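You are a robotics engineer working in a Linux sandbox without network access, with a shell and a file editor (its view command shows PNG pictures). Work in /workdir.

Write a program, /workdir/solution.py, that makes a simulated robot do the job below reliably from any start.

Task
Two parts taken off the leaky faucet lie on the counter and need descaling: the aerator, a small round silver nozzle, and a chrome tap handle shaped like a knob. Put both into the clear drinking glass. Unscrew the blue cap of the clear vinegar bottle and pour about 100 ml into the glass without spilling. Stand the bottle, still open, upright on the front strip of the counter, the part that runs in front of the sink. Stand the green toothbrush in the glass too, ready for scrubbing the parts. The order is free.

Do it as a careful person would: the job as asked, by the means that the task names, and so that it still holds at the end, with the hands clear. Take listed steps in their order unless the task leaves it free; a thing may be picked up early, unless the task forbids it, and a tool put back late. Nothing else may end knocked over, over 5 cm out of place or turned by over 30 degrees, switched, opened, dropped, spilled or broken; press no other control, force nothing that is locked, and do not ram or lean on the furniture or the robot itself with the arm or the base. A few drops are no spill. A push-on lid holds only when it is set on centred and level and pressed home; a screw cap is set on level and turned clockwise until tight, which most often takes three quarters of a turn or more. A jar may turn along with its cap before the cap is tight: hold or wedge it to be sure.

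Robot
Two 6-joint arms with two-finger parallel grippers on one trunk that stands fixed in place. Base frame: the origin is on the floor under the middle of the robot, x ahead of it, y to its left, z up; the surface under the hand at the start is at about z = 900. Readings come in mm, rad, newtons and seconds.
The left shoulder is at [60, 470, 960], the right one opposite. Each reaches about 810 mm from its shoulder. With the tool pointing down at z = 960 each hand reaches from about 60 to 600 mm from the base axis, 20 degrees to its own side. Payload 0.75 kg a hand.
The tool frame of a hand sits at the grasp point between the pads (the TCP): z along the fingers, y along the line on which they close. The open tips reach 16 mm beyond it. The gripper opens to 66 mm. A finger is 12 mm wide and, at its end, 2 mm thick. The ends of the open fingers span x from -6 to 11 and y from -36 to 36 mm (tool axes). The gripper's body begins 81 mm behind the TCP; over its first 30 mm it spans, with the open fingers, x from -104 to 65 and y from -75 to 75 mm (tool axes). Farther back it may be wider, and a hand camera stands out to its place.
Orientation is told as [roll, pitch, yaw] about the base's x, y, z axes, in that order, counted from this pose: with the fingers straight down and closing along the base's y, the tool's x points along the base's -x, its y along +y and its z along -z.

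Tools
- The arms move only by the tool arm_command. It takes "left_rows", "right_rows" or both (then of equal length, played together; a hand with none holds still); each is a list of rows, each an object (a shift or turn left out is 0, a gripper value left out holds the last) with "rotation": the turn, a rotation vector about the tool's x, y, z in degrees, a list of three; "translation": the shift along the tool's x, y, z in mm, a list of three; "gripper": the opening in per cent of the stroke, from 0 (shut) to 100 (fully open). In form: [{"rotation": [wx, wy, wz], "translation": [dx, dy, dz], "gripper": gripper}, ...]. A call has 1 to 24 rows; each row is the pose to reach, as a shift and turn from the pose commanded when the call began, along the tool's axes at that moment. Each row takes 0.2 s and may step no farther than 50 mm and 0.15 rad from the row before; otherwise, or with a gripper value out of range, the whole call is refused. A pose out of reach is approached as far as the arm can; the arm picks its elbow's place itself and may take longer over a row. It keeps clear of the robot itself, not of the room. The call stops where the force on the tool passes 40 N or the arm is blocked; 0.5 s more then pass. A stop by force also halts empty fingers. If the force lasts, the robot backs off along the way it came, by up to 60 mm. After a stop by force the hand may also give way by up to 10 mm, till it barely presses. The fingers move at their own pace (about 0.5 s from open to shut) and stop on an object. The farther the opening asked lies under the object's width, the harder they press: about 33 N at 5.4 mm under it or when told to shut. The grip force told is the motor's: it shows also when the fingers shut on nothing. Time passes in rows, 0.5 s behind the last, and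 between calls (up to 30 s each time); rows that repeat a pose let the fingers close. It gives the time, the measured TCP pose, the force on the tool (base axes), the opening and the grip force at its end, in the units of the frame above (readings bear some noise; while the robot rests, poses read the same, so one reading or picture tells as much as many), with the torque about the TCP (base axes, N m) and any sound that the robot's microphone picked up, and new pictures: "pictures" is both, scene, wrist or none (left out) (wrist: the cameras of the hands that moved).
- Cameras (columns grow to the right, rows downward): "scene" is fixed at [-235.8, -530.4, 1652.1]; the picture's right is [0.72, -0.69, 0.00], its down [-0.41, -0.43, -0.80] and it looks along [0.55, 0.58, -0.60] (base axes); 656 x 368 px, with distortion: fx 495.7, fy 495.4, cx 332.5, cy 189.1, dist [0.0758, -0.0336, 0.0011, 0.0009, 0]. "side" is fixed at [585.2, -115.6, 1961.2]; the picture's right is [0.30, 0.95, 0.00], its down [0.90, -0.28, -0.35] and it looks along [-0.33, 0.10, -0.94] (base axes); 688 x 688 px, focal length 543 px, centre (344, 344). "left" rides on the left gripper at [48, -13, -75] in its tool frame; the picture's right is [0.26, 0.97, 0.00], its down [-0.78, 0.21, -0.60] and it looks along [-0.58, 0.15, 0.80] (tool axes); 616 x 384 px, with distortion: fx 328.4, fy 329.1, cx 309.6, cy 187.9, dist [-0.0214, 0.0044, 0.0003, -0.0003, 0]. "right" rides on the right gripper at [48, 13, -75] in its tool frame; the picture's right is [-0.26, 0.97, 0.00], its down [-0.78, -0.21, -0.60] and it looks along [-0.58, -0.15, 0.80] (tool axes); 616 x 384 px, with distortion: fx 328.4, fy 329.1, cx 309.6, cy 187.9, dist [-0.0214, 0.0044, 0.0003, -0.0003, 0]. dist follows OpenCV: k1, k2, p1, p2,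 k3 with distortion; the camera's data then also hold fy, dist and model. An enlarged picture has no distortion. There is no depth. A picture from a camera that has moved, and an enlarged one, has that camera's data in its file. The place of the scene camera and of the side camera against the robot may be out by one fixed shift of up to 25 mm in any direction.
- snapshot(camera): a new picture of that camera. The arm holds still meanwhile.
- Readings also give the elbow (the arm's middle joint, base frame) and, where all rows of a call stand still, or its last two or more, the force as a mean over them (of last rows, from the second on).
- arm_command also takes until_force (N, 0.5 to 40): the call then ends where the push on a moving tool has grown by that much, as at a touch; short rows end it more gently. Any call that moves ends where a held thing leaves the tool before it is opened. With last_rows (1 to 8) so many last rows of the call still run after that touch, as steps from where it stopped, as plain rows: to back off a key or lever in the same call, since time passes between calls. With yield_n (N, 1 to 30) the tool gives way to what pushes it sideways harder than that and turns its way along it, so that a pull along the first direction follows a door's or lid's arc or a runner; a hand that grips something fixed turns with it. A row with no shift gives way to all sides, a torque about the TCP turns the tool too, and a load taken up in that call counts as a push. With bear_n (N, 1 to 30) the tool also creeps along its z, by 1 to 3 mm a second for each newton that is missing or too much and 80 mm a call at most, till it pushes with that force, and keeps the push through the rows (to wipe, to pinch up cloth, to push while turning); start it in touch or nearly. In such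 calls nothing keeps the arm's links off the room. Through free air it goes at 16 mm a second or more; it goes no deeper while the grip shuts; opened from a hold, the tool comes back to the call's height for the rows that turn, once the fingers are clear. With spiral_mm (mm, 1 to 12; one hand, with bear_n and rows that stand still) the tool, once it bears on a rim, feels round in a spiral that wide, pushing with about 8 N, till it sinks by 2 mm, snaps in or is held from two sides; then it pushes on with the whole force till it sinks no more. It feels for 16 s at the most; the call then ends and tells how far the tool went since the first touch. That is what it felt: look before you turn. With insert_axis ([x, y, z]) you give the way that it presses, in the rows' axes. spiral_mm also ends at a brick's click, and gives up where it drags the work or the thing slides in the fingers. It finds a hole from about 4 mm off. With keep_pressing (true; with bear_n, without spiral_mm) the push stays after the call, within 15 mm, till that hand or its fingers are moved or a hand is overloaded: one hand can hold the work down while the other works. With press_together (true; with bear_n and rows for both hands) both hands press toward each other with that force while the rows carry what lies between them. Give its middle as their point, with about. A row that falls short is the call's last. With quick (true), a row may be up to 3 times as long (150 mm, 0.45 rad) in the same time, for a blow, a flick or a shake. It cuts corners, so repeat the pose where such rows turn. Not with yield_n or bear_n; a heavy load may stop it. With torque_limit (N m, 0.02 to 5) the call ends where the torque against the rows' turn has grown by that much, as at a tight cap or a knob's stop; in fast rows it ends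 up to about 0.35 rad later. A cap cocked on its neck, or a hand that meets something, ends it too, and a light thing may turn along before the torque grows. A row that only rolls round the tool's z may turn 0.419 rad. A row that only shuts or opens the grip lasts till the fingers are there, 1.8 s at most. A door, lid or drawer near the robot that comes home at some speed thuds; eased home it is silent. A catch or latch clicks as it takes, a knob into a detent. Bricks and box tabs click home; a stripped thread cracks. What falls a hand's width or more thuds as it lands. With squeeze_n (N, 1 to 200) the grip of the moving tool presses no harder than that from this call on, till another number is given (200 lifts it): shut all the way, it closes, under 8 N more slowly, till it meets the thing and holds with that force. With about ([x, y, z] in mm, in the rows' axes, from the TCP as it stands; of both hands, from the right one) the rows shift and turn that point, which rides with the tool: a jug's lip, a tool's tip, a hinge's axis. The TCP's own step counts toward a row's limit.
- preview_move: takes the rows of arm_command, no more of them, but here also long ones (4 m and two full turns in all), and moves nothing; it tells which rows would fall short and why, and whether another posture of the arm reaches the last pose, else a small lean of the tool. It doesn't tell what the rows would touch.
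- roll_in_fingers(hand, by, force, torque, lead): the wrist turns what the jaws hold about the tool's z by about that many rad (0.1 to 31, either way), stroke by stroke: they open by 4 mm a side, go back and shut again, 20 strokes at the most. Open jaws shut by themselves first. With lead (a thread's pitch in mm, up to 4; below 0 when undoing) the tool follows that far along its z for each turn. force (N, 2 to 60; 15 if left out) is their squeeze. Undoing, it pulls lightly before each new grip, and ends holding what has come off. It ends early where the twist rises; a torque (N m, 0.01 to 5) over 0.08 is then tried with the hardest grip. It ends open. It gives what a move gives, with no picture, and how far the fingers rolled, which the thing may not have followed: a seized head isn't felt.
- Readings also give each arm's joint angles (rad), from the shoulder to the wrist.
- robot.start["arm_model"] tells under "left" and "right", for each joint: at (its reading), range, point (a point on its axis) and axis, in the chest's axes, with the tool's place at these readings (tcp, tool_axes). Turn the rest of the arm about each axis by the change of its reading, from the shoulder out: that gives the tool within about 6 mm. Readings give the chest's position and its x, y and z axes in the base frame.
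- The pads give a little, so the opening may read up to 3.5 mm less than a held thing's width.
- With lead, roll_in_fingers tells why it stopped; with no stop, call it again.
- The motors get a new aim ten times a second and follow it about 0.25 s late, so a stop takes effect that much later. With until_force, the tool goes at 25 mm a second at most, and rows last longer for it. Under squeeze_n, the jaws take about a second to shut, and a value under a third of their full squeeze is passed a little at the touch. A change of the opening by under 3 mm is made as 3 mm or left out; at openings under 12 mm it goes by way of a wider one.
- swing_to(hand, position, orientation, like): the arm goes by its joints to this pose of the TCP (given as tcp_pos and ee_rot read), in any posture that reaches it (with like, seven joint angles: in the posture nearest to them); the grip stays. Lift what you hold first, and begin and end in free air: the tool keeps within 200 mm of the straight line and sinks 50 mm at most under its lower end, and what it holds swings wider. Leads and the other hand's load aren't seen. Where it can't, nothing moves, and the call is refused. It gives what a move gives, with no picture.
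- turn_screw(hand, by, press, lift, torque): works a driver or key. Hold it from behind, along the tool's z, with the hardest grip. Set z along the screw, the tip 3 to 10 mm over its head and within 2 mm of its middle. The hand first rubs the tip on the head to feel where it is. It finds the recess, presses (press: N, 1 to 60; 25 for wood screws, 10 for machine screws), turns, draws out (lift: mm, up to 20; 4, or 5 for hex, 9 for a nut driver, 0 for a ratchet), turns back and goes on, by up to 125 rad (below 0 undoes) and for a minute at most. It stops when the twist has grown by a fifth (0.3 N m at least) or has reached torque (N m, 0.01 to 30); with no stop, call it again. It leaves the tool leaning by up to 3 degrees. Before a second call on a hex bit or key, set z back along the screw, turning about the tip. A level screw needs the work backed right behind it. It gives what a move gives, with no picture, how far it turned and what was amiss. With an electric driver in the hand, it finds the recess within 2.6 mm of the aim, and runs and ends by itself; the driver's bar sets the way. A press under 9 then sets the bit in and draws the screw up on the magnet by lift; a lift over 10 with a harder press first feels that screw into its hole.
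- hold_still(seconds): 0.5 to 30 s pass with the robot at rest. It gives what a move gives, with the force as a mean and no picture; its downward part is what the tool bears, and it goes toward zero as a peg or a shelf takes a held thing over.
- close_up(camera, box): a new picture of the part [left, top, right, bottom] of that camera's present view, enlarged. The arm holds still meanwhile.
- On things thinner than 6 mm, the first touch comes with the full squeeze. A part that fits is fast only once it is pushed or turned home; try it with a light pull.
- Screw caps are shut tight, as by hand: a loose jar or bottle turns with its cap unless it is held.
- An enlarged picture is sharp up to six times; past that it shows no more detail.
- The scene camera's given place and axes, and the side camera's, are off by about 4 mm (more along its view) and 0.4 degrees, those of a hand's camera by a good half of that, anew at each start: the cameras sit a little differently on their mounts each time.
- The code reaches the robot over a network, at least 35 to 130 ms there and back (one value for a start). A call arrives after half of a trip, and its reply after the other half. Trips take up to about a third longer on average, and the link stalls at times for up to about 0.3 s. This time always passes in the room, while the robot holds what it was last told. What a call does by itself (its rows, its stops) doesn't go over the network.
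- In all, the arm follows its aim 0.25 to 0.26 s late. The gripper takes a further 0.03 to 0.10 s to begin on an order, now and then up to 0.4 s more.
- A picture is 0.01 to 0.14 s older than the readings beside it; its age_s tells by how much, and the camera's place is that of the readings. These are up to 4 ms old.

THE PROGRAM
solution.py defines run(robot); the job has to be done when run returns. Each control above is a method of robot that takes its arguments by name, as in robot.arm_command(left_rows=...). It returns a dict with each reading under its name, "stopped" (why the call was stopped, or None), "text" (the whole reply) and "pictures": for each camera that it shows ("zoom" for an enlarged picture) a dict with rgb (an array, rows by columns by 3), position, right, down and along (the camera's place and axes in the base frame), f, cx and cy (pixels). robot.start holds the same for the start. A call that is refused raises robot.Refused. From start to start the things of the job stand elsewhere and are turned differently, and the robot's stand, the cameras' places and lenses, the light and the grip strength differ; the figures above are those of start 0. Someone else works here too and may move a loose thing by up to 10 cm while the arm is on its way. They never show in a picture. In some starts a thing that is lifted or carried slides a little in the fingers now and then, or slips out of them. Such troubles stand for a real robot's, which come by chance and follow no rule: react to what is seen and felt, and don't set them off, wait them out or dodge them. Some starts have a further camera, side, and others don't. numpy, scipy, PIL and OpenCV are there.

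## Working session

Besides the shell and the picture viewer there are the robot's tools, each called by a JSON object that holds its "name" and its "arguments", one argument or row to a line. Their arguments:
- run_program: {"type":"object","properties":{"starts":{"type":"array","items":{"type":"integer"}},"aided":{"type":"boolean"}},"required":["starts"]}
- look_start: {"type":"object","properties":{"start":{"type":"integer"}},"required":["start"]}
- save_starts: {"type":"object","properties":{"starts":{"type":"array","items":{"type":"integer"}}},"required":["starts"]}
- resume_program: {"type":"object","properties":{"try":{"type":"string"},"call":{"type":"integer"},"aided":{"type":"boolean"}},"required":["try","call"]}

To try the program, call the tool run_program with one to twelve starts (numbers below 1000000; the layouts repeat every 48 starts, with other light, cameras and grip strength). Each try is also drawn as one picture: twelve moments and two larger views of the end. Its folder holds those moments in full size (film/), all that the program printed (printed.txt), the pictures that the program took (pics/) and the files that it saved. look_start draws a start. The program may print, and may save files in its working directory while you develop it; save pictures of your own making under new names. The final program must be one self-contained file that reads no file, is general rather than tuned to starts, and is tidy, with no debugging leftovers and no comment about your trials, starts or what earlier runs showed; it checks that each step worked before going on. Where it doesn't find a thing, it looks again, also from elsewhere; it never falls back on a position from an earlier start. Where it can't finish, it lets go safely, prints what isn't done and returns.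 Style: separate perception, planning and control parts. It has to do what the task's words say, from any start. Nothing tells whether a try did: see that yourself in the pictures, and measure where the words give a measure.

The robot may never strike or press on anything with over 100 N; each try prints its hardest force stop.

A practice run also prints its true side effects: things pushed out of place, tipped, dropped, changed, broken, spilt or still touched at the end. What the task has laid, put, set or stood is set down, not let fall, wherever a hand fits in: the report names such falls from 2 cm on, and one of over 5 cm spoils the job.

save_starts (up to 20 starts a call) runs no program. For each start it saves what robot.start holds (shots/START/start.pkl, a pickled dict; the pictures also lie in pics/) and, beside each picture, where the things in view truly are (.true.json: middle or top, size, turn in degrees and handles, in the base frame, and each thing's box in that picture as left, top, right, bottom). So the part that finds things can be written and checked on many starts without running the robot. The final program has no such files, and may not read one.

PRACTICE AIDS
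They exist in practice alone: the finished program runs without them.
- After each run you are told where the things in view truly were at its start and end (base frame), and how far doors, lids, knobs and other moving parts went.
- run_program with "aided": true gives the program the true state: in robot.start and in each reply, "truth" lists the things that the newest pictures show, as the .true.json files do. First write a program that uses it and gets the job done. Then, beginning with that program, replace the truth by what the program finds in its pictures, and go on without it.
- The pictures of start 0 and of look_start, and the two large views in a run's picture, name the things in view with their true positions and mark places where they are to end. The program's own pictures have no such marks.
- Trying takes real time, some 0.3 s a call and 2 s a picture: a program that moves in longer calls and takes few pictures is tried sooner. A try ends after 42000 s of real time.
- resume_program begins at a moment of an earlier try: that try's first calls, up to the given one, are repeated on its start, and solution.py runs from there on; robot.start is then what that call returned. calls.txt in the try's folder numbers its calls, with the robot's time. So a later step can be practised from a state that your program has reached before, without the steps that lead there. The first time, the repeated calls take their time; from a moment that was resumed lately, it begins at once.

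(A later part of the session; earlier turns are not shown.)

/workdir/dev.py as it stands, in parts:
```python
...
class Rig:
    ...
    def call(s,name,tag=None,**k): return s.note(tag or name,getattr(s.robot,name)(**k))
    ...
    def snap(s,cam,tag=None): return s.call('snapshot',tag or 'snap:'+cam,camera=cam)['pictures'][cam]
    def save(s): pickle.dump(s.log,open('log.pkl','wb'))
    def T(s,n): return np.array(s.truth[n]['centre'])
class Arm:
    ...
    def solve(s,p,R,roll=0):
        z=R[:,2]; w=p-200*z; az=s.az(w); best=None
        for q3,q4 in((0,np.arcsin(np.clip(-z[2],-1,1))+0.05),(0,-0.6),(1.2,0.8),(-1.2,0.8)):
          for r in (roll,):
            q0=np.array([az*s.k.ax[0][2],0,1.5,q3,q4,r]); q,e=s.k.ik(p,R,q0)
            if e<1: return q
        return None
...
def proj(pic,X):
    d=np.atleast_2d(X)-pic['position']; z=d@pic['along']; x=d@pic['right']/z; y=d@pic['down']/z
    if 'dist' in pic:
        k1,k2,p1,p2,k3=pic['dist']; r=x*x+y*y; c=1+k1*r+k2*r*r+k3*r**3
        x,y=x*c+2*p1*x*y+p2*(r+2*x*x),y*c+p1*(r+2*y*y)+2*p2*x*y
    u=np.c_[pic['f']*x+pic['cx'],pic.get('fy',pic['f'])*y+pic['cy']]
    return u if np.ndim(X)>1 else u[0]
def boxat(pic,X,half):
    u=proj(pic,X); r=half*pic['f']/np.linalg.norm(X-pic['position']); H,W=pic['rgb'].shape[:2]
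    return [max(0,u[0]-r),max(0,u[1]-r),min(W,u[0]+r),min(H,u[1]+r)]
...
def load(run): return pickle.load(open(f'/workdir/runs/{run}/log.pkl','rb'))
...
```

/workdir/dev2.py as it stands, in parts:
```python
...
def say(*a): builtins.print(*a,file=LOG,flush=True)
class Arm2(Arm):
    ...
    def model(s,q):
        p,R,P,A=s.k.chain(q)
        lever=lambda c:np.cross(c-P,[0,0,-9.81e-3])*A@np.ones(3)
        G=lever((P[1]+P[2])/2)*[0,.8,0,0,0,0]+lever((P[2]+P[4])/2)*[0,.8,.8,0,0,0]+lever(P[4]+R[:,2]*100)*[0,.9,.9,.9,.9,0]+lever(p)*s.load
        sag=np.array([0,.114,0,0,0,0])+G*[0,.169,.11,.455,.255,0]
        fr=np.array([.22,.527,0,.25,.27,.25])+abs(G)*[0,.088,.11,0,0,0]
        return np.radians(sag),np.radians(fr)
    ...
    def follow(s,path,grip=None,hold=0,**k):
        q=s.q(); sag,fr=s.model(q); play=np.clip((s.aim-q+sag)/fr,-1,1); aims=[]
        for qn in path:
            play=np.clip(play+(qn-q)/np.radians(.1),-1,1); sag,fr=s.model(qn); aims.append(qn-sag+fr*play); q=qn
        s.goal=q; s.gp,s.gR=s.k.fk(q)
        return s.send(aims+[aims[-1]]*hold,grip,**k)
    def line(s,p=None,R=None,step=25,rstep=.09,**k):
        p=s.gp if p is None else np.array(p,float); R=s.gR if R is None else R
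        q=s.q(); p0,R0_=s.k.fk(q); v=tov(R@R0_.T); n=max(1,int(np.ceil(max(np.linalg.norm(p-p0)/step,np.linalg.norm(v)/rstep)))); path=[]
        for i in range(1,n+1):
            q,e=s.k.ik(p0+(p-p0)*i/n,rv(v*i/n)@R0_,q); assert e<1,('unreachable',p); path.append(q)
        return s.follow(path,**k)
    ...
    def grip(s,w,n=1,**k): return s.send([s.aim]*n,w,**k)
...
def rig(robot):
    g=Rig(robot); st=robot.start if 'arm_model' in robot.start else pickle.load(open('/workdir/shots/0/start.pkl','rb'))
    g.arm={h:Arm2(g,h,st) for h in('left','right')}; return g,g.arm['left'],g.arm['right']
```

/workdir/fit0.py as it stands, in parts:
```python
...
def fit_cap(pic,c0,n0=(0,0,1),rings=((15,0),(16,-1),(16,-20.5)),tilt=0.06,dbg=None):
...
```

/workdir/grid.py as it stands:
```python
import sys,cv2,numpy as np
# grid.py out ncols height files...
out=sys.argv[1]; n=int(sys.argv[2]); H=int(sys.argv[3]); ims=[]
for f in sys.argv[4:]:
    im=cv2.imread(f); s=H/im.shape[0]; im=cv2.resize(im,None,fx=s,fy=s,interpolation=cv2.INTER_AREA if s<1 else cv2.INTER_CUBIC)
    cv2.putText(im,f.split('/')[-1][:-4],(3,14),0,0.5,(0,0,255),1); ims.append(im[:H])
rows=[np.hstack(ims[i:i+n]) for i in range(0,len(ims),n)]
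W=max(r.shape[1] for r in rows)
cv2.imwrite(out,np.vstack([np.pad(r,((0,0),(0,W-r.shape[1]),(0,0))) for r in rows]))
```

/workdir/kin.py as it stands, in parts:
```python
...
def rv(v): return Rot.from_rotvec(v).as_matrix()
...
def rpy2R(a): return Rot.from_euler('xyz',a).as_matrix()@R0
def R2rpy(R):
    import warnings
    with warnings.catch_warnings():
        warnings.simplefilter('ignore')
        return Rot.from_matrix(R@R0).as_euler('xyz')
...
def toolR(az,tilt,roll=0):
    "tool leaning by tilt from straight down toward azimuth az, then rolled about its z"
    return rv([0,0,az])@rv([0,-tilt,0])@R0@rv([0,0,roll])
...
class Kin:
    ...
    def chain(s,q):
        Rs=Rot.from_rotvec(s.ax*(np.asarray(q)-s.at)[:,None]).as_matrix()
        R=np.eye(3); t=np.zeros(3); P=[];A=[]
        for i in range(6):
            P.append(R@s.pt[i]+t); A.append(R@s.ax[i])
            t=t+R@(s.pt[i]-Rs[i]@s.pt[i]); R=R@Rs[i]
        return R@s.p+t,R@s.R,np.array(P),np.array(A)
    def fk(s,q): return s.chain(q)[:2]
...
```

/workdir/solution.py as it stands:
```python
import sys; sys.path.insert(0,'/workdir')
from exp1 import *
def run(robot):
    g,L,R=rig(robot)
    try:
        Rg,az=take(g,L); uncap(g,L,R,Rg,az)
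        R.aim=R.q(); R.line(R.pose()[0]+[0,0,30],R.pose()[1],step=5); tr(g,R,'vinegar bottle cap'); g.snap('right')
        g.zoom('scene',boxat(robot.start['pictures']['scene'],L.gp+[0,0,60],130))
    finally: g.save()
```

```bash
cd /workdir; python - <<'E'
from dev import *
L=load('008_start0'); print(len(L))
for e in L[:8]:
    print(e['tag'],list(e['pictures']),[(t['name'],t.get('box')) for t in (e['truth'] or [])][:6], e.get('left_joint angles'))
print(L[0]['pictures']['left'].keys()); print({k:v for k,v in L[0]['pictures']['left'].items() if k!='rgb'})
E
ls runs; ls runs/008_start0 runs/008_start0/pics | head -30
```

```text
195
start ['scene', 'right', 'left', 'side'] [('aerator', None), ('glass', None), ('cold tap handle', None), ('vinegar bottle', None), ('counter front strip', None), ('toothbrush', None)] [0.002, -0.335, 0.0, 1.587, -0.002, 1.901, 0.002]
swing_to [] [('aerator', None), ('glass', None), ('cold tap handle', None), ('vinegar bottle', None), ('counter front strip', None), ('toothbrush', None)] [0.002, -0.335, 0.0, 1.587, -0.002, 1.901, 0.002]
snap:right ['right'] [('aerator', None), ('glass', None), ('cold tap handle', None), ('vinegar bottle', None), ('counter front strip', None), ('toothbrush', None)] [0.002, -0.335, 0.0, 1.587, -0.002, 1.901, 0.002]
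arm_command [] [('aerator', None), ('glass', None), ('cold tap handle', None), ('vinegar bottle', None), ('counter front strip', None), ('toothbrush', None)] [0.002, -0.335, 0.0, 1.587, -0.002, 1.901, 0.002]
arm_command [] [('aerator', None), ('glass', None), ('cold tap handle', None), ('vinegar bottle', None), ('counter front strip', None), ('toothbrush', None)] [0.002, -0.335, 0.0, 1.587, -0.002, 1.901, 0.002]
arm_command [] [('aerator', None), ('glass', None), ('cold tap handle', None), ('vinegar bottle', None), ('counter front strip', None), ('toothbrush', None)] [0.002, -0.335, 0.0, 1.587, -0.002, 1.901, 0.002]
snap:right ['right'] [('aerator', None), ('glass', None), ('cold tap handle', None), ('vinegar bottle', None), ('counter front strip', None), ('toothbrush', None)] [0.002, -0.335, 0.0, 1.587, -0.002, 1.901, 0.002]
swing_to [] [('aerator', None), ('glass', None), ('cold tap handle', None), ('vinegar bottle', None), ('counter front strip', None), ('toothbrush', None)] [0.002, -0.335, 0.0, 1.587, -0.002, 1.901, 0.002]
dict_keys(['position', 'right', 'down', 'along', 'f', 'cx', 'cy', 'fy', 'dist', 'model', 'age_s', 'rgb'])
{'position': array([ 254.4,  458. , 1232.2]), 'right': array([-0.3,  1. ,  0. ]), 'down': array([0.8, 0.2, 0.6]), 'along': array([ 0.6,  0.2, -0.8]), 'f': 328.4, 'cx': 309.6, 'cy': 187.9, 'fy': 329.1, 'dist': array([-0.,  0.,  0., -0.,  0.]), 'model': 'radial', 'age_s': 0.114}
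004_start0
005_start0
006_start0
007_start0
008_start0
008_start16
008_start5
008_start6
009_start0
010_start0
011_start0
012_start0
013_start0
runs/008_start0:
calls.txt
film
film.png
log.pkl
pics
printed.txt
solution.py

runs/008_start0/pics:
000_left.json
000_left.png
000_right.json
000_right.png
000_scene.json
000_scene.png
000_side.json
000_side.png
002_right.json
002_right.png
007_right.json
007_right.png
009_right.json
009_right.png
013_right.json
013_right.png
016_right.json
016_right.png
020_right.json
020_right.png
```

```bash
cd /workdir; cat runs/008_start0/solution.py; python grid.py v/a.png 3 330 $(ls runs/008_start0/pics/*_right.png | sed -n '2p;4p;6p;8p;10p;12p;14p;16p;18p;20p;22p;24p')
```

```text
import sys; sys.path.insert(0,'/workdir')
from dev import *
def run(robot):
    g=Rig(robot); rng=np.random.default_rng(int(abs(robot.start['pictures']['scene']['position'][0])))
    objs=np.array([g.T(n) for n in ('aerator','glass','cold tap handle','vinegar bottle','toothbrush')])
    for h,sg in(('right',-1),('left',1)):
        A=g.arm[h]; home=(A.cp.copy(),A.cR.copy()); q0=A.q(); n=0
        while n<16:
            look=objs[:4].mean(0)*[1,1,0]+[rng.normal(0,20),rng.normal(0,50),930]
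            el=np.radians(rng.uniform(25,85)); az=A.az(look)+rng.uniform(-0.9,0.9); d=rng.uniform(300,480)
            v=np.array([np.cos(el)*np.cos(az),np.cos(el)*np.sin(az),-np.sin(el)])
            cam=look-d*v
            flip=rng.random()<0.4
            R=toolR(az,np.pi/2-el+(0.45 if flip else -0.45),0)
            if flip: R=R@rv([0,0,np.pi])
            R=rv(v*rng.uniform(-1,1)*(1.4 if flip else 0.7))@R
            p=cam-R@[48,0,-75]
            if p[2]<1190 and p[0]>200 or p[2]<1100 or p[0]<130 or p[1]*sg<-200: continue
            q=A.solve(p,R)
            if q is None or np.any(q<A.k.rng[:,0]+.15) or np.any(q>A.k.rng[:,1]-.15) or abs(q[4])<0.25: continue
            try: A.swing(p,R,q)
            except robot.Refused as e: print('refused',e); continue
            g.log[-1]['qc']=q; g.log[-1]['hand']=h
            g.snap(h); n+=1
            for i in range(3):
                q2=q+rng.choice([-1,1],6)*0.035*(1 if i<2 else 0.3)
                pp,RR=A.k.fk(q2); A.move(pp,RR,step=15); q=q2
                g.log[-1]['qc']=q; g.log[-1]['hand']=h
            g.snap(h)
        A.swing(home[0]+[0,0,60],home[1],q0)
    g.save()
```

View /workdir/v/a.png

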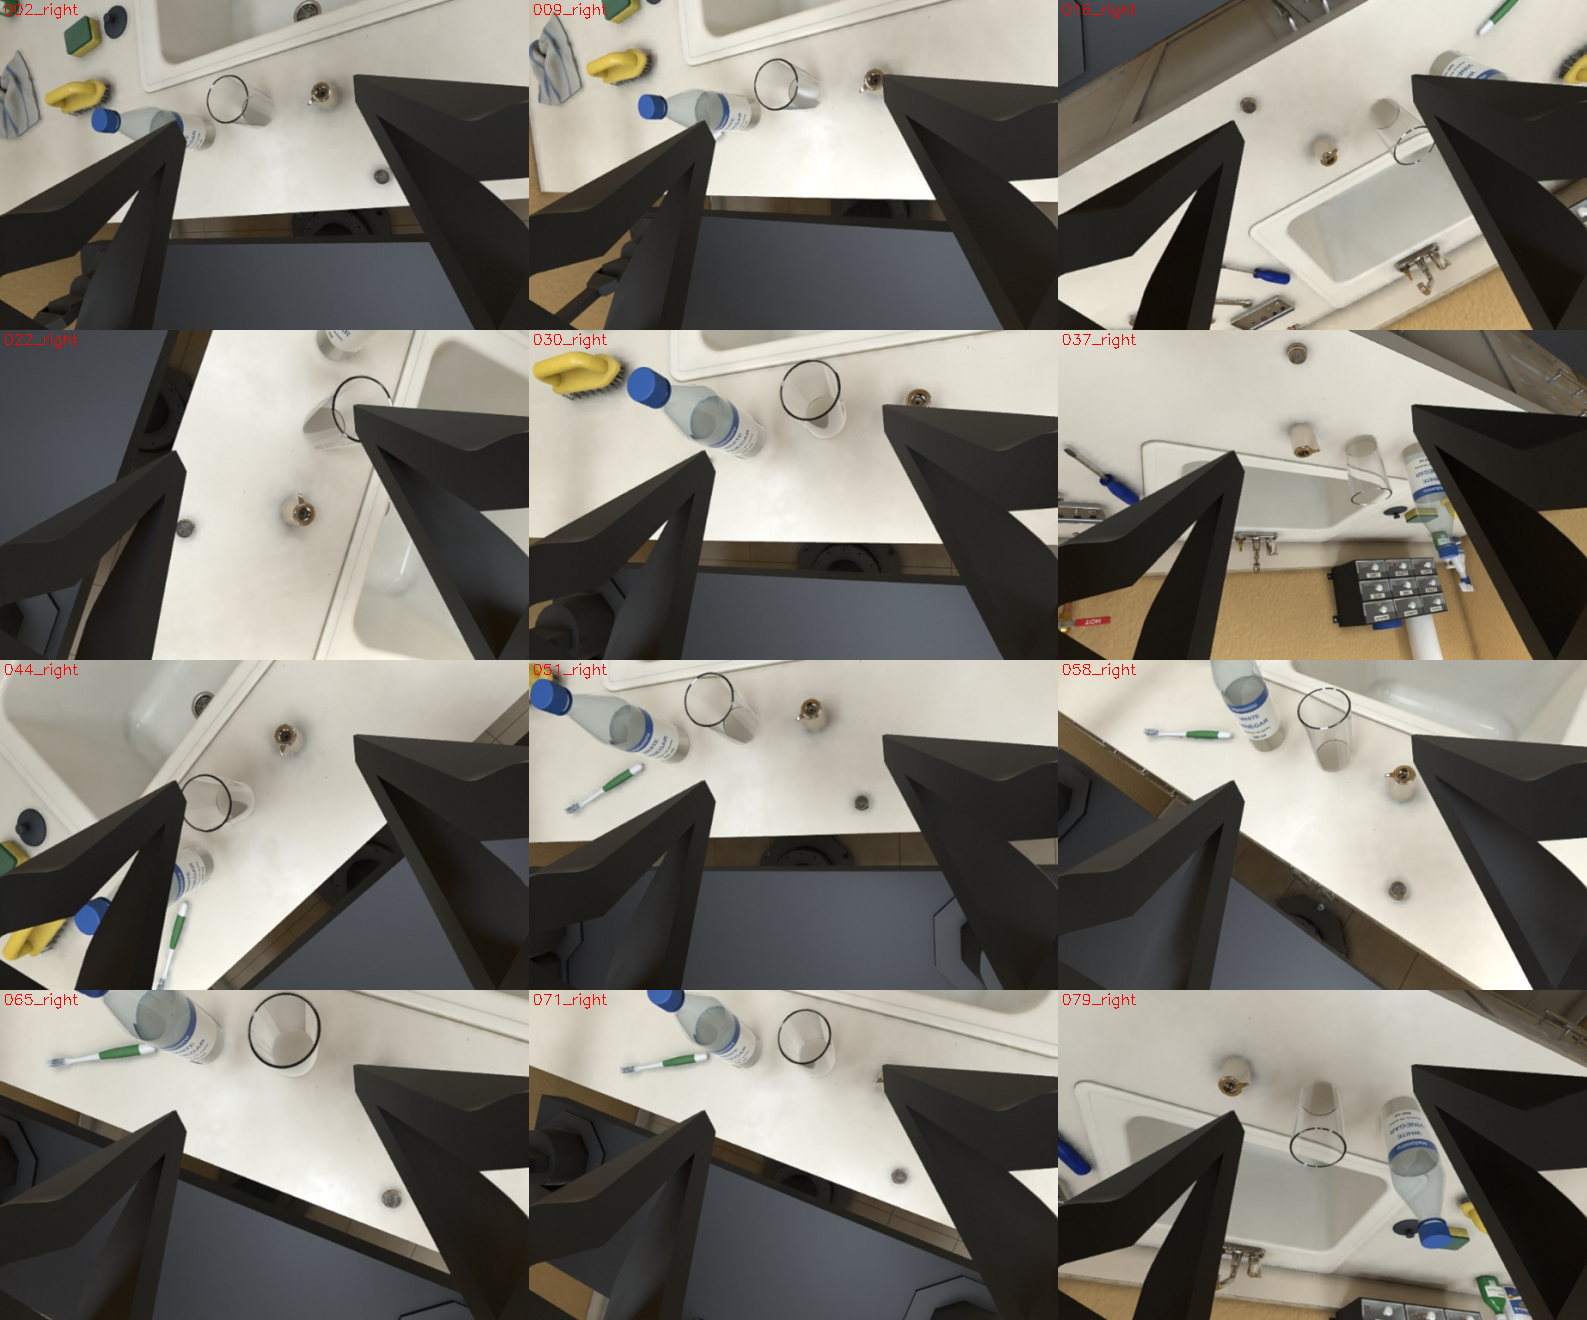

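```bash
cd /workdir; cat > lm.py <<'E'
# landmark extraction for the error-model study
from dev import *; import cv2; from scipy import ndimage as ndi
def rect(pic,c,half,res):
    g=np.arange(-half,half+res/2,res); X,Y=np.meshgrid(g,g,indexing='ij'); P=np.c_[X.ravel()+c[0],Y.ravel()+c[1],np.full(X.size,c[2])]
    u=proj(pic,P).reshape(*X.shape,2).astype(np.float32); H,W=pic['rgb'].shape[:2]
    d=P-pic['position']; z=d@pic['along']; ok=((z>20)&(np.linalg.norm(d,axis=1)<2.2*z)).reshape(X.shape)&(u[...,0]>0)&(u[...,0]<W-1)&(u[...,1]>0)&(u[...,1]<H-1)
    return cv2.remap(pic['rgb'].astype(np.float32),u[...,0],u[...,1],cv2.INTER_LINEAR),ok,g
def ringk(r,w,res):
    n=int((r+3*w+4)/res); g=np.arange(-n,n+1)*res; d=np.hypot(*np.meshgrid(g,g)); return np.exp(-.5*((d-r)/w)**2)
def blobs(m):
    lab,k=ndi.label(m); return [(lab==i+1) for i in range(k)]
def marks(pic,T,gate):
    out={}; f=pic['rgb'].astype(np.float32); gray=f.mean(2); H,W=gray.shape
    def near(m,X,area):
        z=(X-pic['position'])@pic['along']
        if z<60: return
        u=proj(pic,X); s=pic['f']/z; lab,k=ndi.label(m); best=None
        for i,sl in enumerate(ndi.find_objects(lab)):
            mm=lab[sl]==i+1; a=mm.sum()/s/s
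            if not area[0]<a<area[1] or sl[0].start==0 or sl[1].start==0 or sl[0].stop==H or sl[1].stop==W: continue
            big=ndi.binary_dilation(lab==i+1,iterations=3)&(lab!=i+1)
            if (gray[big]<55).mean()>.03: continue
            c=np.argwhere(mm).mean(0)[::-1]+[sl[1].start,sl[0].start]; d=np.linalg.norm(c-u)
            if d<gate and(best is None or d<best[0]): best=(d,c)
        return None if best is None else best[1]
    B=(f[...,2]-f[...,0])/(f[...,2]+f[...,0]+20); G=(f[...,1]-(f[...,0]+f[...,2])/2)/(f.sum(2)/3+20)
    X=T['vinegar bottle cap']+[0,0,-2.5]; c=near(ndi.binary_fill_holes(B>.2),X,(700,1700))
    if c is not None: out['cap']=(X,c)
    bg=cv2.morphologyEx(gray,cv2.MORPH_CLOSE,np.ones((41,41)))
    X=T['aerator']; c=near(ndi.binary_fill_holes(gray<.8*bg),X,(330,900))
    if c is not None: out['aer']=(X,c)
    X=T['glass']*[1,1,0]+[0,0,1010]
    if (X-pic['position'])@pic['along']>60:
        dark=np.clip((cv2.morphologyEx(gray,cv2.MORPH_CLOSE,np.ones((7,7)))-gray)/(bg+10),0,.3); p2=dict(pic); p2['rgb']=dark
        im,ok,g=rect(p2,X,100,1.); best=(0,)
        for r in np.arange(31,39,.7):
            k=ringk(r,1,1.); s=cv2.filter2D(im*ok,-1,k/k.sum()); i=np.unravel_index(s.argmax(),s.shape)
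            if s[i]>best[0]: best=(s[i],i,s,r)
        if best[0]>.17:
            i=best[1]; s=best[2]; w=np.clip(s-.85*s[i],0,None); c=np.array(ndi.center_of_mass(w))-100; u=proj(pic,X+[*c,0])
            if np.linalg.norm(u-proj(pic,X))<gate: out['rim']=(X,u)
    return out
if __name__=='__main__':
    D={}
    for s in(0,5,6,16):
        L=load(f'008_start{s}'); T={t['name']:np.array(t['centre']) for t in L[0]['truth']}; D[s]=[]
        for e in L[1:]:
            for h,pic in e['pictures'].items():
                m=marks(pic,T,50); D[s].append(dict(h=h,q=np.array(e[h+'_joint angles'])[J],p=np.array(e[h+'_tcp_pos']),R=rpy2R(e[h+'_ee_rot']),pic={k:v for k,v in pic.items() if k!='rgb'},m=m))
        print(s,{k:sum(k in d['m'] for d in D[s]) for k in('cap','aer','rim')})
    pickle.dump(D,open('lm.pkl','wb'))
E
python lm.py
cat > cal.py <<'E'
from dev import *; from scipy.optimize import least_squares
D=pickle.load(open('lm.pkl','rb')); st=pickle.load(open('shots/0/start.pkl','rb'))
def Gq(k,q):
    p,R,P,A=k.chain(q); lever=lambda c:np.cross(c-P,[0,0,-9.81e-3])*A@np.ones(3)
    return lever((P[1]+P[2])/2)*[0,.8,0,0,0,0]+lever((P[2]+P[4])/2)*[0,.8,.8,0,0,0]+lever(P[4]+R[:,2]*100)*[0,.9,.9,.9,.9,0]
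def moved(pic,k,q,q2,cam):
    p,R=k.fk(q); p2,R2=k.fk(q2); M=R2@rv(cam[:3])@R.T; o=dict(pic); o['position']=p2+R2@(R.T@(pic['position']-p)+cam[3:])
    for n in('right','down','along'): o[n]=M@pic[n]
    return o
np.set_printoptions(precision=2)
for s in D:
  for h in('left','right'):
    k=Kin(st,h); d=[e for e in D[s] if e['h']==h and e['m']]
    for e in d: e['G']=Gq(k,e['q'])
    def res(x,mode):
        r=[]
        for e in d:
            dq=x[:6]+(x[12:18]*e['G'] if mode>0 else 0)+(x[18:24]*np.tanh(e['G']*20) if mode>1 else 0)
            pic=moved(e['pic'],k,e['q'],e['q']+np.radians(dq),np.r_[np.radians(x[6:9]),x[9:12]])
            for X,u in e['m'].values(): r+=list(proj(pic,X)-u)
        return np.r_[r,x[:6]/5,x[6:9]/.3,x[9:12]/2,x[12:]/2]
    print(s,h,len(d),sum(len(e['m']) for e in d),'raw',np.median(abs(res(np.zeros(24),0)[:-24])).round(1))
    for mode in(0,1,2):
        r=least_squares(res,np.zeros(24),args=(mode,),loss='soft_l1',f_scale=1); x=r.x
        print('   ',mode,'med %.2f p90 %.2f'%(np.median(abs(r.fun[:-24])),np.percentile(abs(r.fun[:-24]),90)),'off',x[:6],'cam',x[6:12],*(('G',x[13:17]) if mode else ()),*(('sgn',x[19:23]) if mode>1 else ()))
E
python cal.py
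```

```text
Traceback (most recent call last):
  File "/workdir/lm.py", line 46, in <module>
    L=load(f'008_start{s}'); T={t['name']:np.array(t['centre']) for t in L[0]['truth']}; D[s]=[]
                                                   ~^^^^^^^^^^
KeyError: 'centre'
Traceback (most recent call last):
  File "/workdir/cal.py", line 2, in <module>
    D=pickle.load(open('lm.pkl','rb')); st=pickle.load(open('shots/0/start.pkl','rb'))
                  ~~~~^^^^^^^^^^^^^^^
FileNotFoundError: [Errno 2] No such file or directory: 'lm.pkl'
```

```bash
cd /workdir; sed -i "s/for t in L\[0\]\['truth'\]}/for t in L[0]['truth'] if 'centre' in t}/" lm.py; python lm.py; python cal.py
```

```text
0 {'cap': 19, 'aer': 40, 'rim': 39}
5 {'cap': 7, 'aer': 50, 'rim': 34}
6 {'cap': 10, 'aer': 41, 'rim': 50}
16 {'cap': 15, 'aer': 53, 'rim': 44}
0 left 28 52 raw 9.5
    0 med 0.50 p90 1.81 off [ 0.23 -0.26  0.38  0.59 -1.32 -4.23] cam [ 0.56  0.16  0.   -2.7   2.96 -1.15]
    1 med 0.51 p90 1.48 off [ 0.27 -0.95  1.04  0.52 -1.41 -4.24] cam [ 0.48  0.17 -0.   -3.26  2.73  0.52] G [ 0.06 -0.11  0.25  0.12]
    2 med 0.52 p90 1.43 off [ 0.28 -0.83  1.    0.5  -1.41 -4.22] cam [ 0.48  0.15  0.   -3.14  2.68  0.45] G [ 0.06 -0.13  0.23  0.19] sgn [-0.13  0.16 -0.   -0.06]
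0 right 30 46 raw 4.1
    0 med 0.40 p90 1.26 off [-0.29 -0.01  0.09  0.91  0.13 -0.68] cam [-0.07 -0.27 -0.01  1.55  1.08 -2.27]
    1 med 0.34 p90 0.93 off [-0.37  0.28 -0.07  1.04  0.2  -0.7 ] cam [-0.12 -0.28 -0.01  1.54  0.82 -4.87] G [ 0.01  0.03 -0.56 -0.46]
    2 med 0.36 p90 0.91 off [-0.38  0.32 -0.06  1.03  0.2  -0.72] cam [-0.12 -0.3  -0.01  1.67  0.75 -4.86] G [ 0.02  0.03 -0.64 -0.45] sgn [-0.07 -0.01  0.04 -0.02]
5 left 28 45 raw 4.8
    0 med 0.44 p90 1.68 off [ 0.26 -0.06 -0.52 -0.64  1.   -2.29] cam [-0.2   0.08  0.05 -0.46 -2.7  -0.07]
    1 med 0.38 p90 1.58 off [ 0.28 -0.05 -0.93 -0.65  1.02 -2.34] cam [-0.15  0.13  0.05 -0.73 -2.49 -0.05] G [-0.02  0.12  0.05 -0.14]
    2 med 0.38 p90 1.56 off [ 0.28 -0.05 -0.77 -0.64  1.02 -2.33] cam [-0.15  0.13  0.05 -0.64 -2.53 -0.09] G [-0.02  0.11  0.   -0.07] sgn [-0.01 -0.12  0.03 -0.03]
5 right 31 46 raw 8.7
    0 med 0.33 p90 0.90 off [-0.74 -0.53  0.47  2.12 -0.68  1.68] cam [ 0.07  0.13 -0.   -1.03  0.12  1.28]
    1 med 0.28 p90 0.92 off [-0.75 -0.41  0.73  2.14 -0.7   1.68] cam [ 0.12  0.06 -0.   -0.56  0.24  0.11] G [ 0.02 -0.07 -0.26 -0.2 ]
    2 med 0.23 p90 0.92 off [-0.75 -0.44  0.67  2.14 -0.7   1.67] cam [ 0.11  0.06 -0.   -0.58  0.18  0.48] G [ 0.02 -0.07 -0.33 -0.15] sgn [-0.07  0.11  0.06 -0.02]
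6 left 32 56 raw 1.8
    0 med 0.21 p90 0.85 off [-0.05 -0.33  0.41 -0.27 -0.1  -0.38] cam [-0.08  0.01 -0.01 -1.05  1.14  1.76]
    1 med 0.20 p90 0.73 off [-0.06 -0.26  0.31 -0.26 -0.09 -0.39] cam [-0.06 -0.   -0.01 -0.98  1.24  1.7 ] G [-0.    0.02 -0.03  0.02]
    2 med 0.20 p90 0.75 off [-0.06 -0.24  0.27 -0.27 -0.07 -0.39] cam [-0.07 -0.01 -0.01 -0.92  1.24  1.68] G [-0.    0.02 -0.05  0.04] sgn [-0.04  0.04  0.02 -0.03]
6 right 29 45 raw 8.9
    0 med 0.51 p90 1.36 off [ 0.07 -0.23  0.33  1.19 -1.61 -2.85] cam [-0.15 -0.08  0.   -0.14 -0.62 -4.12]
    1 med 0.32 p90 1.00 off [ 0.06 -0.77  0.95  1.2  -1.68 -2.79] cam [-0.2  -0.19  0.01  0.91 -0.63 -4.12] G [ 0.08 -0.12  0.17  0.15]
    2 med 0.32 p90 0.88 off [ 0.02 -0.67  0.52  1.25 -1.68 -2.82] cam [-0.14 -0.23  0.01  1.07 -0.38 -3.77] G [ 0.09 -0.05  0.14 -0.06] sgn [-0.08  0.08  0.01  0.14]
16 left 30 62 raw 5.4
    0 med 0.49 p90 1.46 off [-0.72 -0.25  0.01  0.57  0.39 -3.05] cam [-0.1   0.13  0.04  2.61 -2.27 -2.94]
    1 med 0.39 p90 1.21 off [-0.7   0.38 -0.57  0.57  0.55 -3.03] cam [-0.01  0.04  0.02  2.79 -1.77 -3.57] G [-0.06  0.09 -0.29 -0.21]
    2 med 0.40 p90 1.12 off [-0.7   0.33 -0.45  0.57  0.55 -3.03] cam [ 0.    0.07  0.03  2.61 -1.82 -3.63] G [-0.06  0.07 -0.15 -0.18] sgn [ 0.05 -0.07 -0.07  0.  ]
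16 right 31 50 raw 5.1
    0 med 0.28 p90 0.83 off [-0.44  0.   -0.26  0.99  0.4  -2.99] cam [ 0.15 -0.09 -0.01 -2.71 -0.81  4.42]
    1 med 0.24 p90 0.69 off [-0.44 -0.12  0.1   0.99  0.36 -2.94] cam [ 0.15 -0.18 -0.01 -2.01 -0.72  3.79] G [ 0.03 -0.09 -0.1   0.01]
    2 med 0.24 p90 0.53 off [-0.45  0.06 -0.38  1.    0.36 -2.95] cam [ 0.14 -0.2  -0.01 -1.8  -0.7   3.08] G [ 0.02  0.03 -0.14 -0.33] sgn [ 0.01 -0.06 -0.04  0.13]
```

```bash
cd /workdir; grep -v "^[a-z_ ]*:" runs/013_start0/log.txt | cut -c1-230 | head -50
```

```text
left swing t=3.3 p [ 340.6  146.8 1183.1] err [-0.2 -0.2  2.1] [-0.1 -0.1 -0.1] dq [-0.13, -0.13, -0.26, -0.92, 0.25, 0.73] F [10.5 -8.3  5. ] M [0.33, 0.18, -0.05] w 65.9 0.0  
left rows t=5.3 p [ 367.1  116.  1092. ] err [ 0.  -0.8  1. ] [ 0.1 -0.2 -0. ] dq [0.1, -0.06, -0.18, 0.17, 0.26, -0.36] F [ 2.7 -1.3  8.6] M [0.3, 0.14, -0.04] w 65.9 0.0  
cap (array([ 422. ,   59.6, 1117.5]), array([0.1, 0.2, 1. ]), np.float64(0.45)) tool [-25.4   4.5  78.6] [-55.8  11.2  -6.4]
left rows t=7.7 p [ 426.9   45.5 1074.3] err [-1.5 -0.5  0.4] [ 0.1  0.1 -0.1] dq [0.16, -0.22, 0.01, 0.11, 0.2, -0.08] F [-8.9 12.   0.8] M [0.18, -0.02, -0.08] w 65.9 0.1  
left rows t=10.7 p [ 428.5   46.2 1008. ] err [0.2 0.1 0.1] [-0.  -0.  -0.2] dq [-0.07, 0.1, -0.09, -0.16, -0.02, 0.19] F [ 2.5 -3.8  6.2] M [0.25, 0.24, 0.03] w 65.9 0.0  
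    vinegar bottle [413.0, 64.0, 1009.0] 0 -51.0 in tool [ -3.6  -0.6 -23.3]
left rows t=13.0 p [ 429.3   47.5 1007.2] err [ 1.   1.4 -0.7] [ 0.2 -0.5  0.1] dq [-0.24, 0.1, 0.14, -0.27, -0.42, -0.33] F [ 3.7 -3.   5.6] M [0.28, 0.08, -0.04] w 52.1 31.1  
    vinegar bottle [413.0, 66.0, 1011.0] 6 -53.0 in tool [ -6.5  -1.1 -24.1]
left rows t=14.7 p [ 427.4   46.4 1036.8] err [-0.9  0.3 -1.1] [-0.1  0.1  0.1] dq [0.16, -0.02, 0.3, 0.57, -0.28, -0.26] F [ -0.8   2.2 -15.5] M [-0.23, -0.31, -0.11] w 52.1 31.6  
    vinegar bottle [411.0, 65.0, 1040.0] 6 -53.0 in tool [ -5.9  -1.  -24.3]
left rows t=17.3 p [ 225.5   60.4 1049.9] err [ 0.5  0.4 -0.1] [-0.  -0.3  0.3] dq [-0.03, 0.09, 0.05, 0.17, -0.26, -0.43] F [  7.8 -14.1 -10.9] M [0.34, 0.09, -0.09] w 52.1 30.7  
left rows t=20.0 p [ 200.4 -185.6 1040. ] err [ 0.4 -0.6 -5. ] [0.3 0.1 0.1] dq [0.02, 0.46, -0.04, 0.07, -0.14, -0.07] F [-4.2 21.3 -0.6] M [-0.38, -0.07, 0.12] w 52.1 31.2  
left rows t=21.1 p [ 199.  -187.  1041.2] err [-1.  -2.  -3.8] [ 0.3  0.  -0.3] dq [0.02, 0.58, -0.33, -0.61, 0.09, 0.5] F [  2.5  -7.2 -11.9] M [0.05, -0.07, -0.08] w 52.1 31.1  
left rows t=22.1 p [ 200.6 -184.9 1045.2] err [0.6 0.1 0.2] [0.  0.1 0.2] dq [0.02, -0.05, 0.07, 0.42, 0.09, -0.19] F [  5.2 -24.  -10.6] M [-0.19, -0.11, -0.04] w 52.1 30.9  
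    vinegar bottle [195.0, -163.0, 1047.0] 6 -82.0 in tool [ -4.1  -1.4 -22.3]
right rows t=23.5 p [ 300.2 -470.6 1158.7] err [ 0.   0.  -0.1] [0. 0. 0.] dq [0.0, 0.0, 0.0, 0.0, 0.0, 0.0] F [-1.4  1.2 -1.8] M [-0.03, 0.12, 0.01] w 50.0 0.0  
right swing t=25.7 p [ 196.3 -171.5 1199.5] err [-0.7 -0.1  0.1] [0.3 0.2 0. ] dq [-0.05, -0.18, 0.33, 0.29, -0.22, -0.07] F [ -5.2 -12.4 -14.3] M [0.35, -0.08, 0.08] w 50.0 0.1  
cap (array([ 207.8, -159. , 1155.4]), array([-0.1, -0.1,  1. ]), np.float64(0.7083333333333334)) tool [-16.1  -5.5  44.1] [  4.1   2.7 -57.1]
right rows t=27.2 p [ 206.4 -158.5 1186.5] err [-0.1  0.2  1.1] [-0. -0. -0.] dq [0.03, 0.19, -0.45, -0.13, 0.43, 0.03] F [ 9.  14.6 12.2] M [-0.29, 0.22, 0.03] w 50.0 0.1  
right rows t=28.2 p [ 206.7 -158.1 1184.6] err [ 0.2  0.6 -0.8] [-0.1 -0.1 -0.1] dq [0.03, 0.13, 0.06, -0.13, -0.09, 0.03] F [ 7.  14.6 11.7] M [-0.27, 0.23, 0.02] w 50.0 0.1  
right rows t=29.3 p [ 206.2 -159.1 1185.6] err [-0.3 -0.4  0.2] [ 0.1 -0.6 -0. ] dq [0.26, -0.38, 0.58, -0.41, -0.49, 0.03] F [ 7.  14.9 14. ] M [-0.28, 0.28, 0.05] w 50.0 0.0  
cap (array([ 210. , -156.8, 1155.7]), array([0.1, 0.1, 1. ]), np.float64(0.7833333333333333)) tool [-1.2 -1.  30.2] [-11.   -7.7 -55.7]
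right rows t=30.9 p [ 213.3 -154.5 1177.4] err [-0.2 -1.   0.2] [ 0.2 -0.   0.3] dq [-0.04, -0.38, 0.41, 0.05, -0.19, -0.37] F [ -8.  -12.3 -13.4] M [0.17, -0.16, -0.06] w 50.0 0.1  
right rows t=31.9 p [ 214.7 -152.9 1176.9] err [ 1.2  0.6 -0.3] [-0.2  0.3  0. ] dq [-0.22, 0.42, -0.51, 0.23, 0.39, -0.03] F [ -7.4 -12.6 -12.9] M [0.24, -0.15, -0.02] w 50.0 0.0  
right rows t=33.0 p [ 214.3 -152.9 1175.2] err [ 0.8  0.6 -2. ] [-0.3 -0.3 -0. ] dq [0.19, 0.14, 0.23, -0.46, -0.19, -0.03] F [ 9.4 17.6 13.1] M [-0.28, 0.21, 0.05] w 50.0 0.1  
right rows t=34.5 p [ 211.1 -154.7 1158.3] err [0.  0.2 0.9] [ 0.3 -0.2  0.1] dq [0.01, -0.02, -0.03, -0.02, -0.17, -0.12] F [10.  16.3 12.1] M [-0.36, 0.07, -0.09] w 50.0 0.1  
    vinegar bottle cap [205.0, -159.0, 1153.0] 6 -82.0 in tool [5.8 3.3 6.2]
    vinegar bottle cap [212.0, -156.0, 1149.0] 9 66.0 in tool [ 2.9 -3.  51.7]
    vinegar bottle [196.0, -160.0, 1044.0] 9 -82.0 in tool [ -3.7  -2.1 -22.8]
    vinegar bottle cap [212.0, -156.0, 1148.0] 9 66.0 in tool [ 3.5 -3.3 52.9]
    vinegar bottle [196.0, -160.0, 1044.0] 9 -82.0 in tool [ -4.5  -2.3 -22.8]
```

```bash
cd /workdir; cat > dev3.py <<'E'
from dev2 import *
import copy
CAL={0:{'left':[0.23,-0.26,0.38,0.59,-1.32,-4.23,0.56,0.16,0,-2.7,2.96,-1.15],'right':[-0.29,-0.01,0.09,0.91,0.13,-0.68,-0.07,-0.27,0,1.55,1.08,-2.27]}}
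ST=pickle.load(open('/workdir/shots/0/start.pkl','rb'))
def align(a,b):
    v=np.cross(a,b); return rv(v/max(1e-9,np.linalg.norm(v))*np.arctan2(np.linalg.norm(v),a@b))
UP=np.array([0,0,1.])
class Arm3(Arm2):
    def __init__(s,rig,h,st,cal):
        s.k0=Kin(st,h); super().__init__(rig,h,st); s.cal=np.array(cal,float); s.k.at=s.k.at-np.radians(s.cal[:6]); s.gp,s.gR=s.pose()
    def pose(s): return s.k.fk(s.q())
    def send(s,aims,grip=None,**k):
        t=s.k; s.k=s.k0; s.t=t
        try: return super().send(aims,grip,**k)
        finally: s.k=t
    def rep(s,t,r):
        k=s.k; s.k=getattr(s,'t',k); super().rep(t,r); s.k=k
    def swing(s,p,R,q=None):
        if q is None: q=s.solve(p,R)
        assert q is not None,('unreachable',p)
        sag,fr=s.model(q); a=q-sag+fr*np.clip((q-s.q())/np.radians(.5),-1,1); pa,Ra=s.k0.fk(a)
        r=s.rig.call('swing_to',hand=s.h,position=pa.tolist(),orientation=R2rpy(Ra).tolist(),like=np.insert(a,2,0).tolist())
        s.aim=a; s.goal=q; s.gp,s.gR=np.array(p,float),R; s.rep('swing',r); return r
    def cam(s):
        p0=ST['pictures'][s.h]; R0_=rpy2R(ST[s.h+'_ee_rot']); t0=np.array(ST[s.h+'_tcp_pos'])
        p,R=s.pose(); M=R@rv(np.radians(s.cal[6:9]))@R0_.T; pic=dict(p0); pic['position']=p+R@(R0_.T@(p0['position']-t0)+s.cal[9:])
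        for k in('right','down','along'): pic[k]=M@p0[k]
        return pic
    def fix(s,pic):
        p,R=s.k0.fk(s.q()); p2,R2=s.pose(); M=R2@rv(np.radians(s.cal[6:9]))@R.T; o=pic; o['position']=p2+R2@(R.T@(pic['position']-p)+s.cal[9:])
        for n in('right','down','along'): o[n]=M@pic[n]
        return o
    def zoom(s,X,half,tag=None):
        pic=s.fix(s.rig.zoom(s.h,boxat(s.cam(),X,half),tag)); s.rig.log[-1]['pictures']['zoom']=pic; return pic
    def roll(s,by,rise=0,grip=None,step=.13,**k):
        q=s.goal.copy(); p,R=s.k.fk(q); n=int(abs(by)/step)+1; path=[]
        for i in range(1,n+1):
            q[5]+=by/n*np.sign(s.k.ax[5]@s.k.R[:,2]); q,e=s.k.ik(p-R[:,2]*rise*i/n,R@rv([0,0,by*i/n]),q); path.append(q.copy())
        return s.follow(path,grip,**k)
def rig(robot,s=0):
    g=Rig(robot); g.arm={h:Arm3(g,h,ST,CAL[s][h]) for h in('left','right')}; return g,g.arm['left'],g.arm['right']
def tr(g,L,n='vinegar bottle'):
    g.snap('side'); t=g.truth[n]; p,Rr=L.pose(); say('   ',n,t['centre'],t['tilt'],t['yaw'],'in tool',(t['centre']-p)@Rr)
E
cat > exp2.py <<'E'
from dev3 import *; from fit0 import fit_cap
def take(g,L,deep=14):
    b=g.T('vinegar bottle'); top=b*[1,1,0]+[0,0,1121]; az=L.az(b); Rg=toolR(az,np.pi/2); z=Rg[:,2]
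    L.swing(top-z*110+[0,0,60],Rg); L.line(top-z*60+[0,0,-35],step=15)
    say(fit_cap(L.zoom(top-[0,0,10],45),top),top)
    L.line(top+z*deep+[0,0,-35],step=15); L.line(top+z*deep+[0,0,-101],step=6); tr(g,L)
    L.grip(0,3); tr(g,L); L.load=0.38
    L.line(L.gp+[0,0,30],step=10); tr(g,L); return Rg,az
def station(g,L,R,Rg,az,lean=15):
    p=np.array([220,-115,1045.]); a=R.az(p); l=np.radians(lean); n=np.array([-np.cos(a)*np.sin(l),-np.sin(a)*np.sin(l),np.cos(l)]); M=align(UP,n)
    R1=M@toolR(L.az(p),np.pi/2)
    L.line(np.array([235,60,1050.]),toolR(L.az([235,60]),np.pi/2)); L.line(p+R1[:,2]*14,R1); tr(g,L)
    pl,Rl=L.pose(); n=-Rl[:,0]; top=pl-Rl[:,2]*14+n*101; Rc=align(-UP,-n)@toolR(R.az(top),0); say('top',top,n)
    R.grip(50); R.swing(top+n*55,Rc)
    for h in(25,):
        R.line(top+n*h,Rc,step=10)
        o=fit_cap(R.zoom(top-n*5,40),top,n,tilt=.02,dbg=f'cap{len(g.log)}.png'); say('cap',o,o[0]-top); top=o[0]
    R.roll(2.4); R.line(top+n*2,step=6); g.snap('right'); tr(g,R,'vinegar bottle cap')
    return top,n
def strokes(g,L,R,top,n):
    for i in range(3):
        R.grip(0,2); tr(g,R,'vinegar bottle cap')
        for j in range(4):
            r=R.roll(-1.2,rise=.6); tr(g,R,'vinegar bottle cap'); tr(g,L)
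        R.line(R.gp+n*6,step=2); tr(g,R,'vinegar bottle cap'); tr(g,L); g.snap('right')
        break
E
cat > solution.py <<'E'
import sys; sys.path.insert(0,'/workdir')
from exp2 import *
def run(robot):
    g,L,R=rig(robot)
    try:
        Rg,az=take(g,L); top,n=station(g,L,R,Rg,az); strokes(g,L,R,top,n)
    finally: g.save()
E
```

```text
(no output)
```

{"name": "run_program", "arguments": {
  "starts": [0],
  "aided": true
}}

```text
start 0: the program ran to its end; ended at 47 s after 39 calls; force stops 0; side effects: vinegar is still touched; vinegar/cap is still touched; picture: runs/014_start0/film.png
truly, at the start (base frame, mm): aerator middle [295.0, -256.0, 905.0], turned 157.0 degrees; glass middle [434.0, -65.0, 955.0], turned -43.0 degrees; cold tap handle middle [427.0, -187.0, 924.0], turned 129.0 degrees; vinegar bottle middle [413.0, 64.0, 1009.0], turned -51.0 degrees; counter front strip top [385.0, -100.0, 900.0], turned -90.0 degrees; toothbrush middle [345.0, 217.0, 908.0], turned 114.0 degrees; scrubbing brush middle [560.0, 388.0, 942.0], turned -87.0 degrees; vinegar bottle cap middle [413.0, 64.0, 1113.0], turned -51.0 degrees
truly, at the end (base frame, mm): aerator middle [295.0, -256.0, 905.0], turned 157.0 degrees; glass middle [434.0, -65.0, 955.0], turned -43.0 degrees; cold tap handle middle [427.0, -187.0, 924.0], turned 129.0 degrees; vinegar bottle middle [223.0, -116.0, 1031.0], turned -77.0 degrees; counter front strip top [385.0, -100.0, 900.0], turned -90.0 degrees; toothbrush middle [345.0, 217.0, 908.0], turned 114.0 degrees; vinegar bottle cap middle [210.0, -142.0, 1142.0], turned -163.0 degrees
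```

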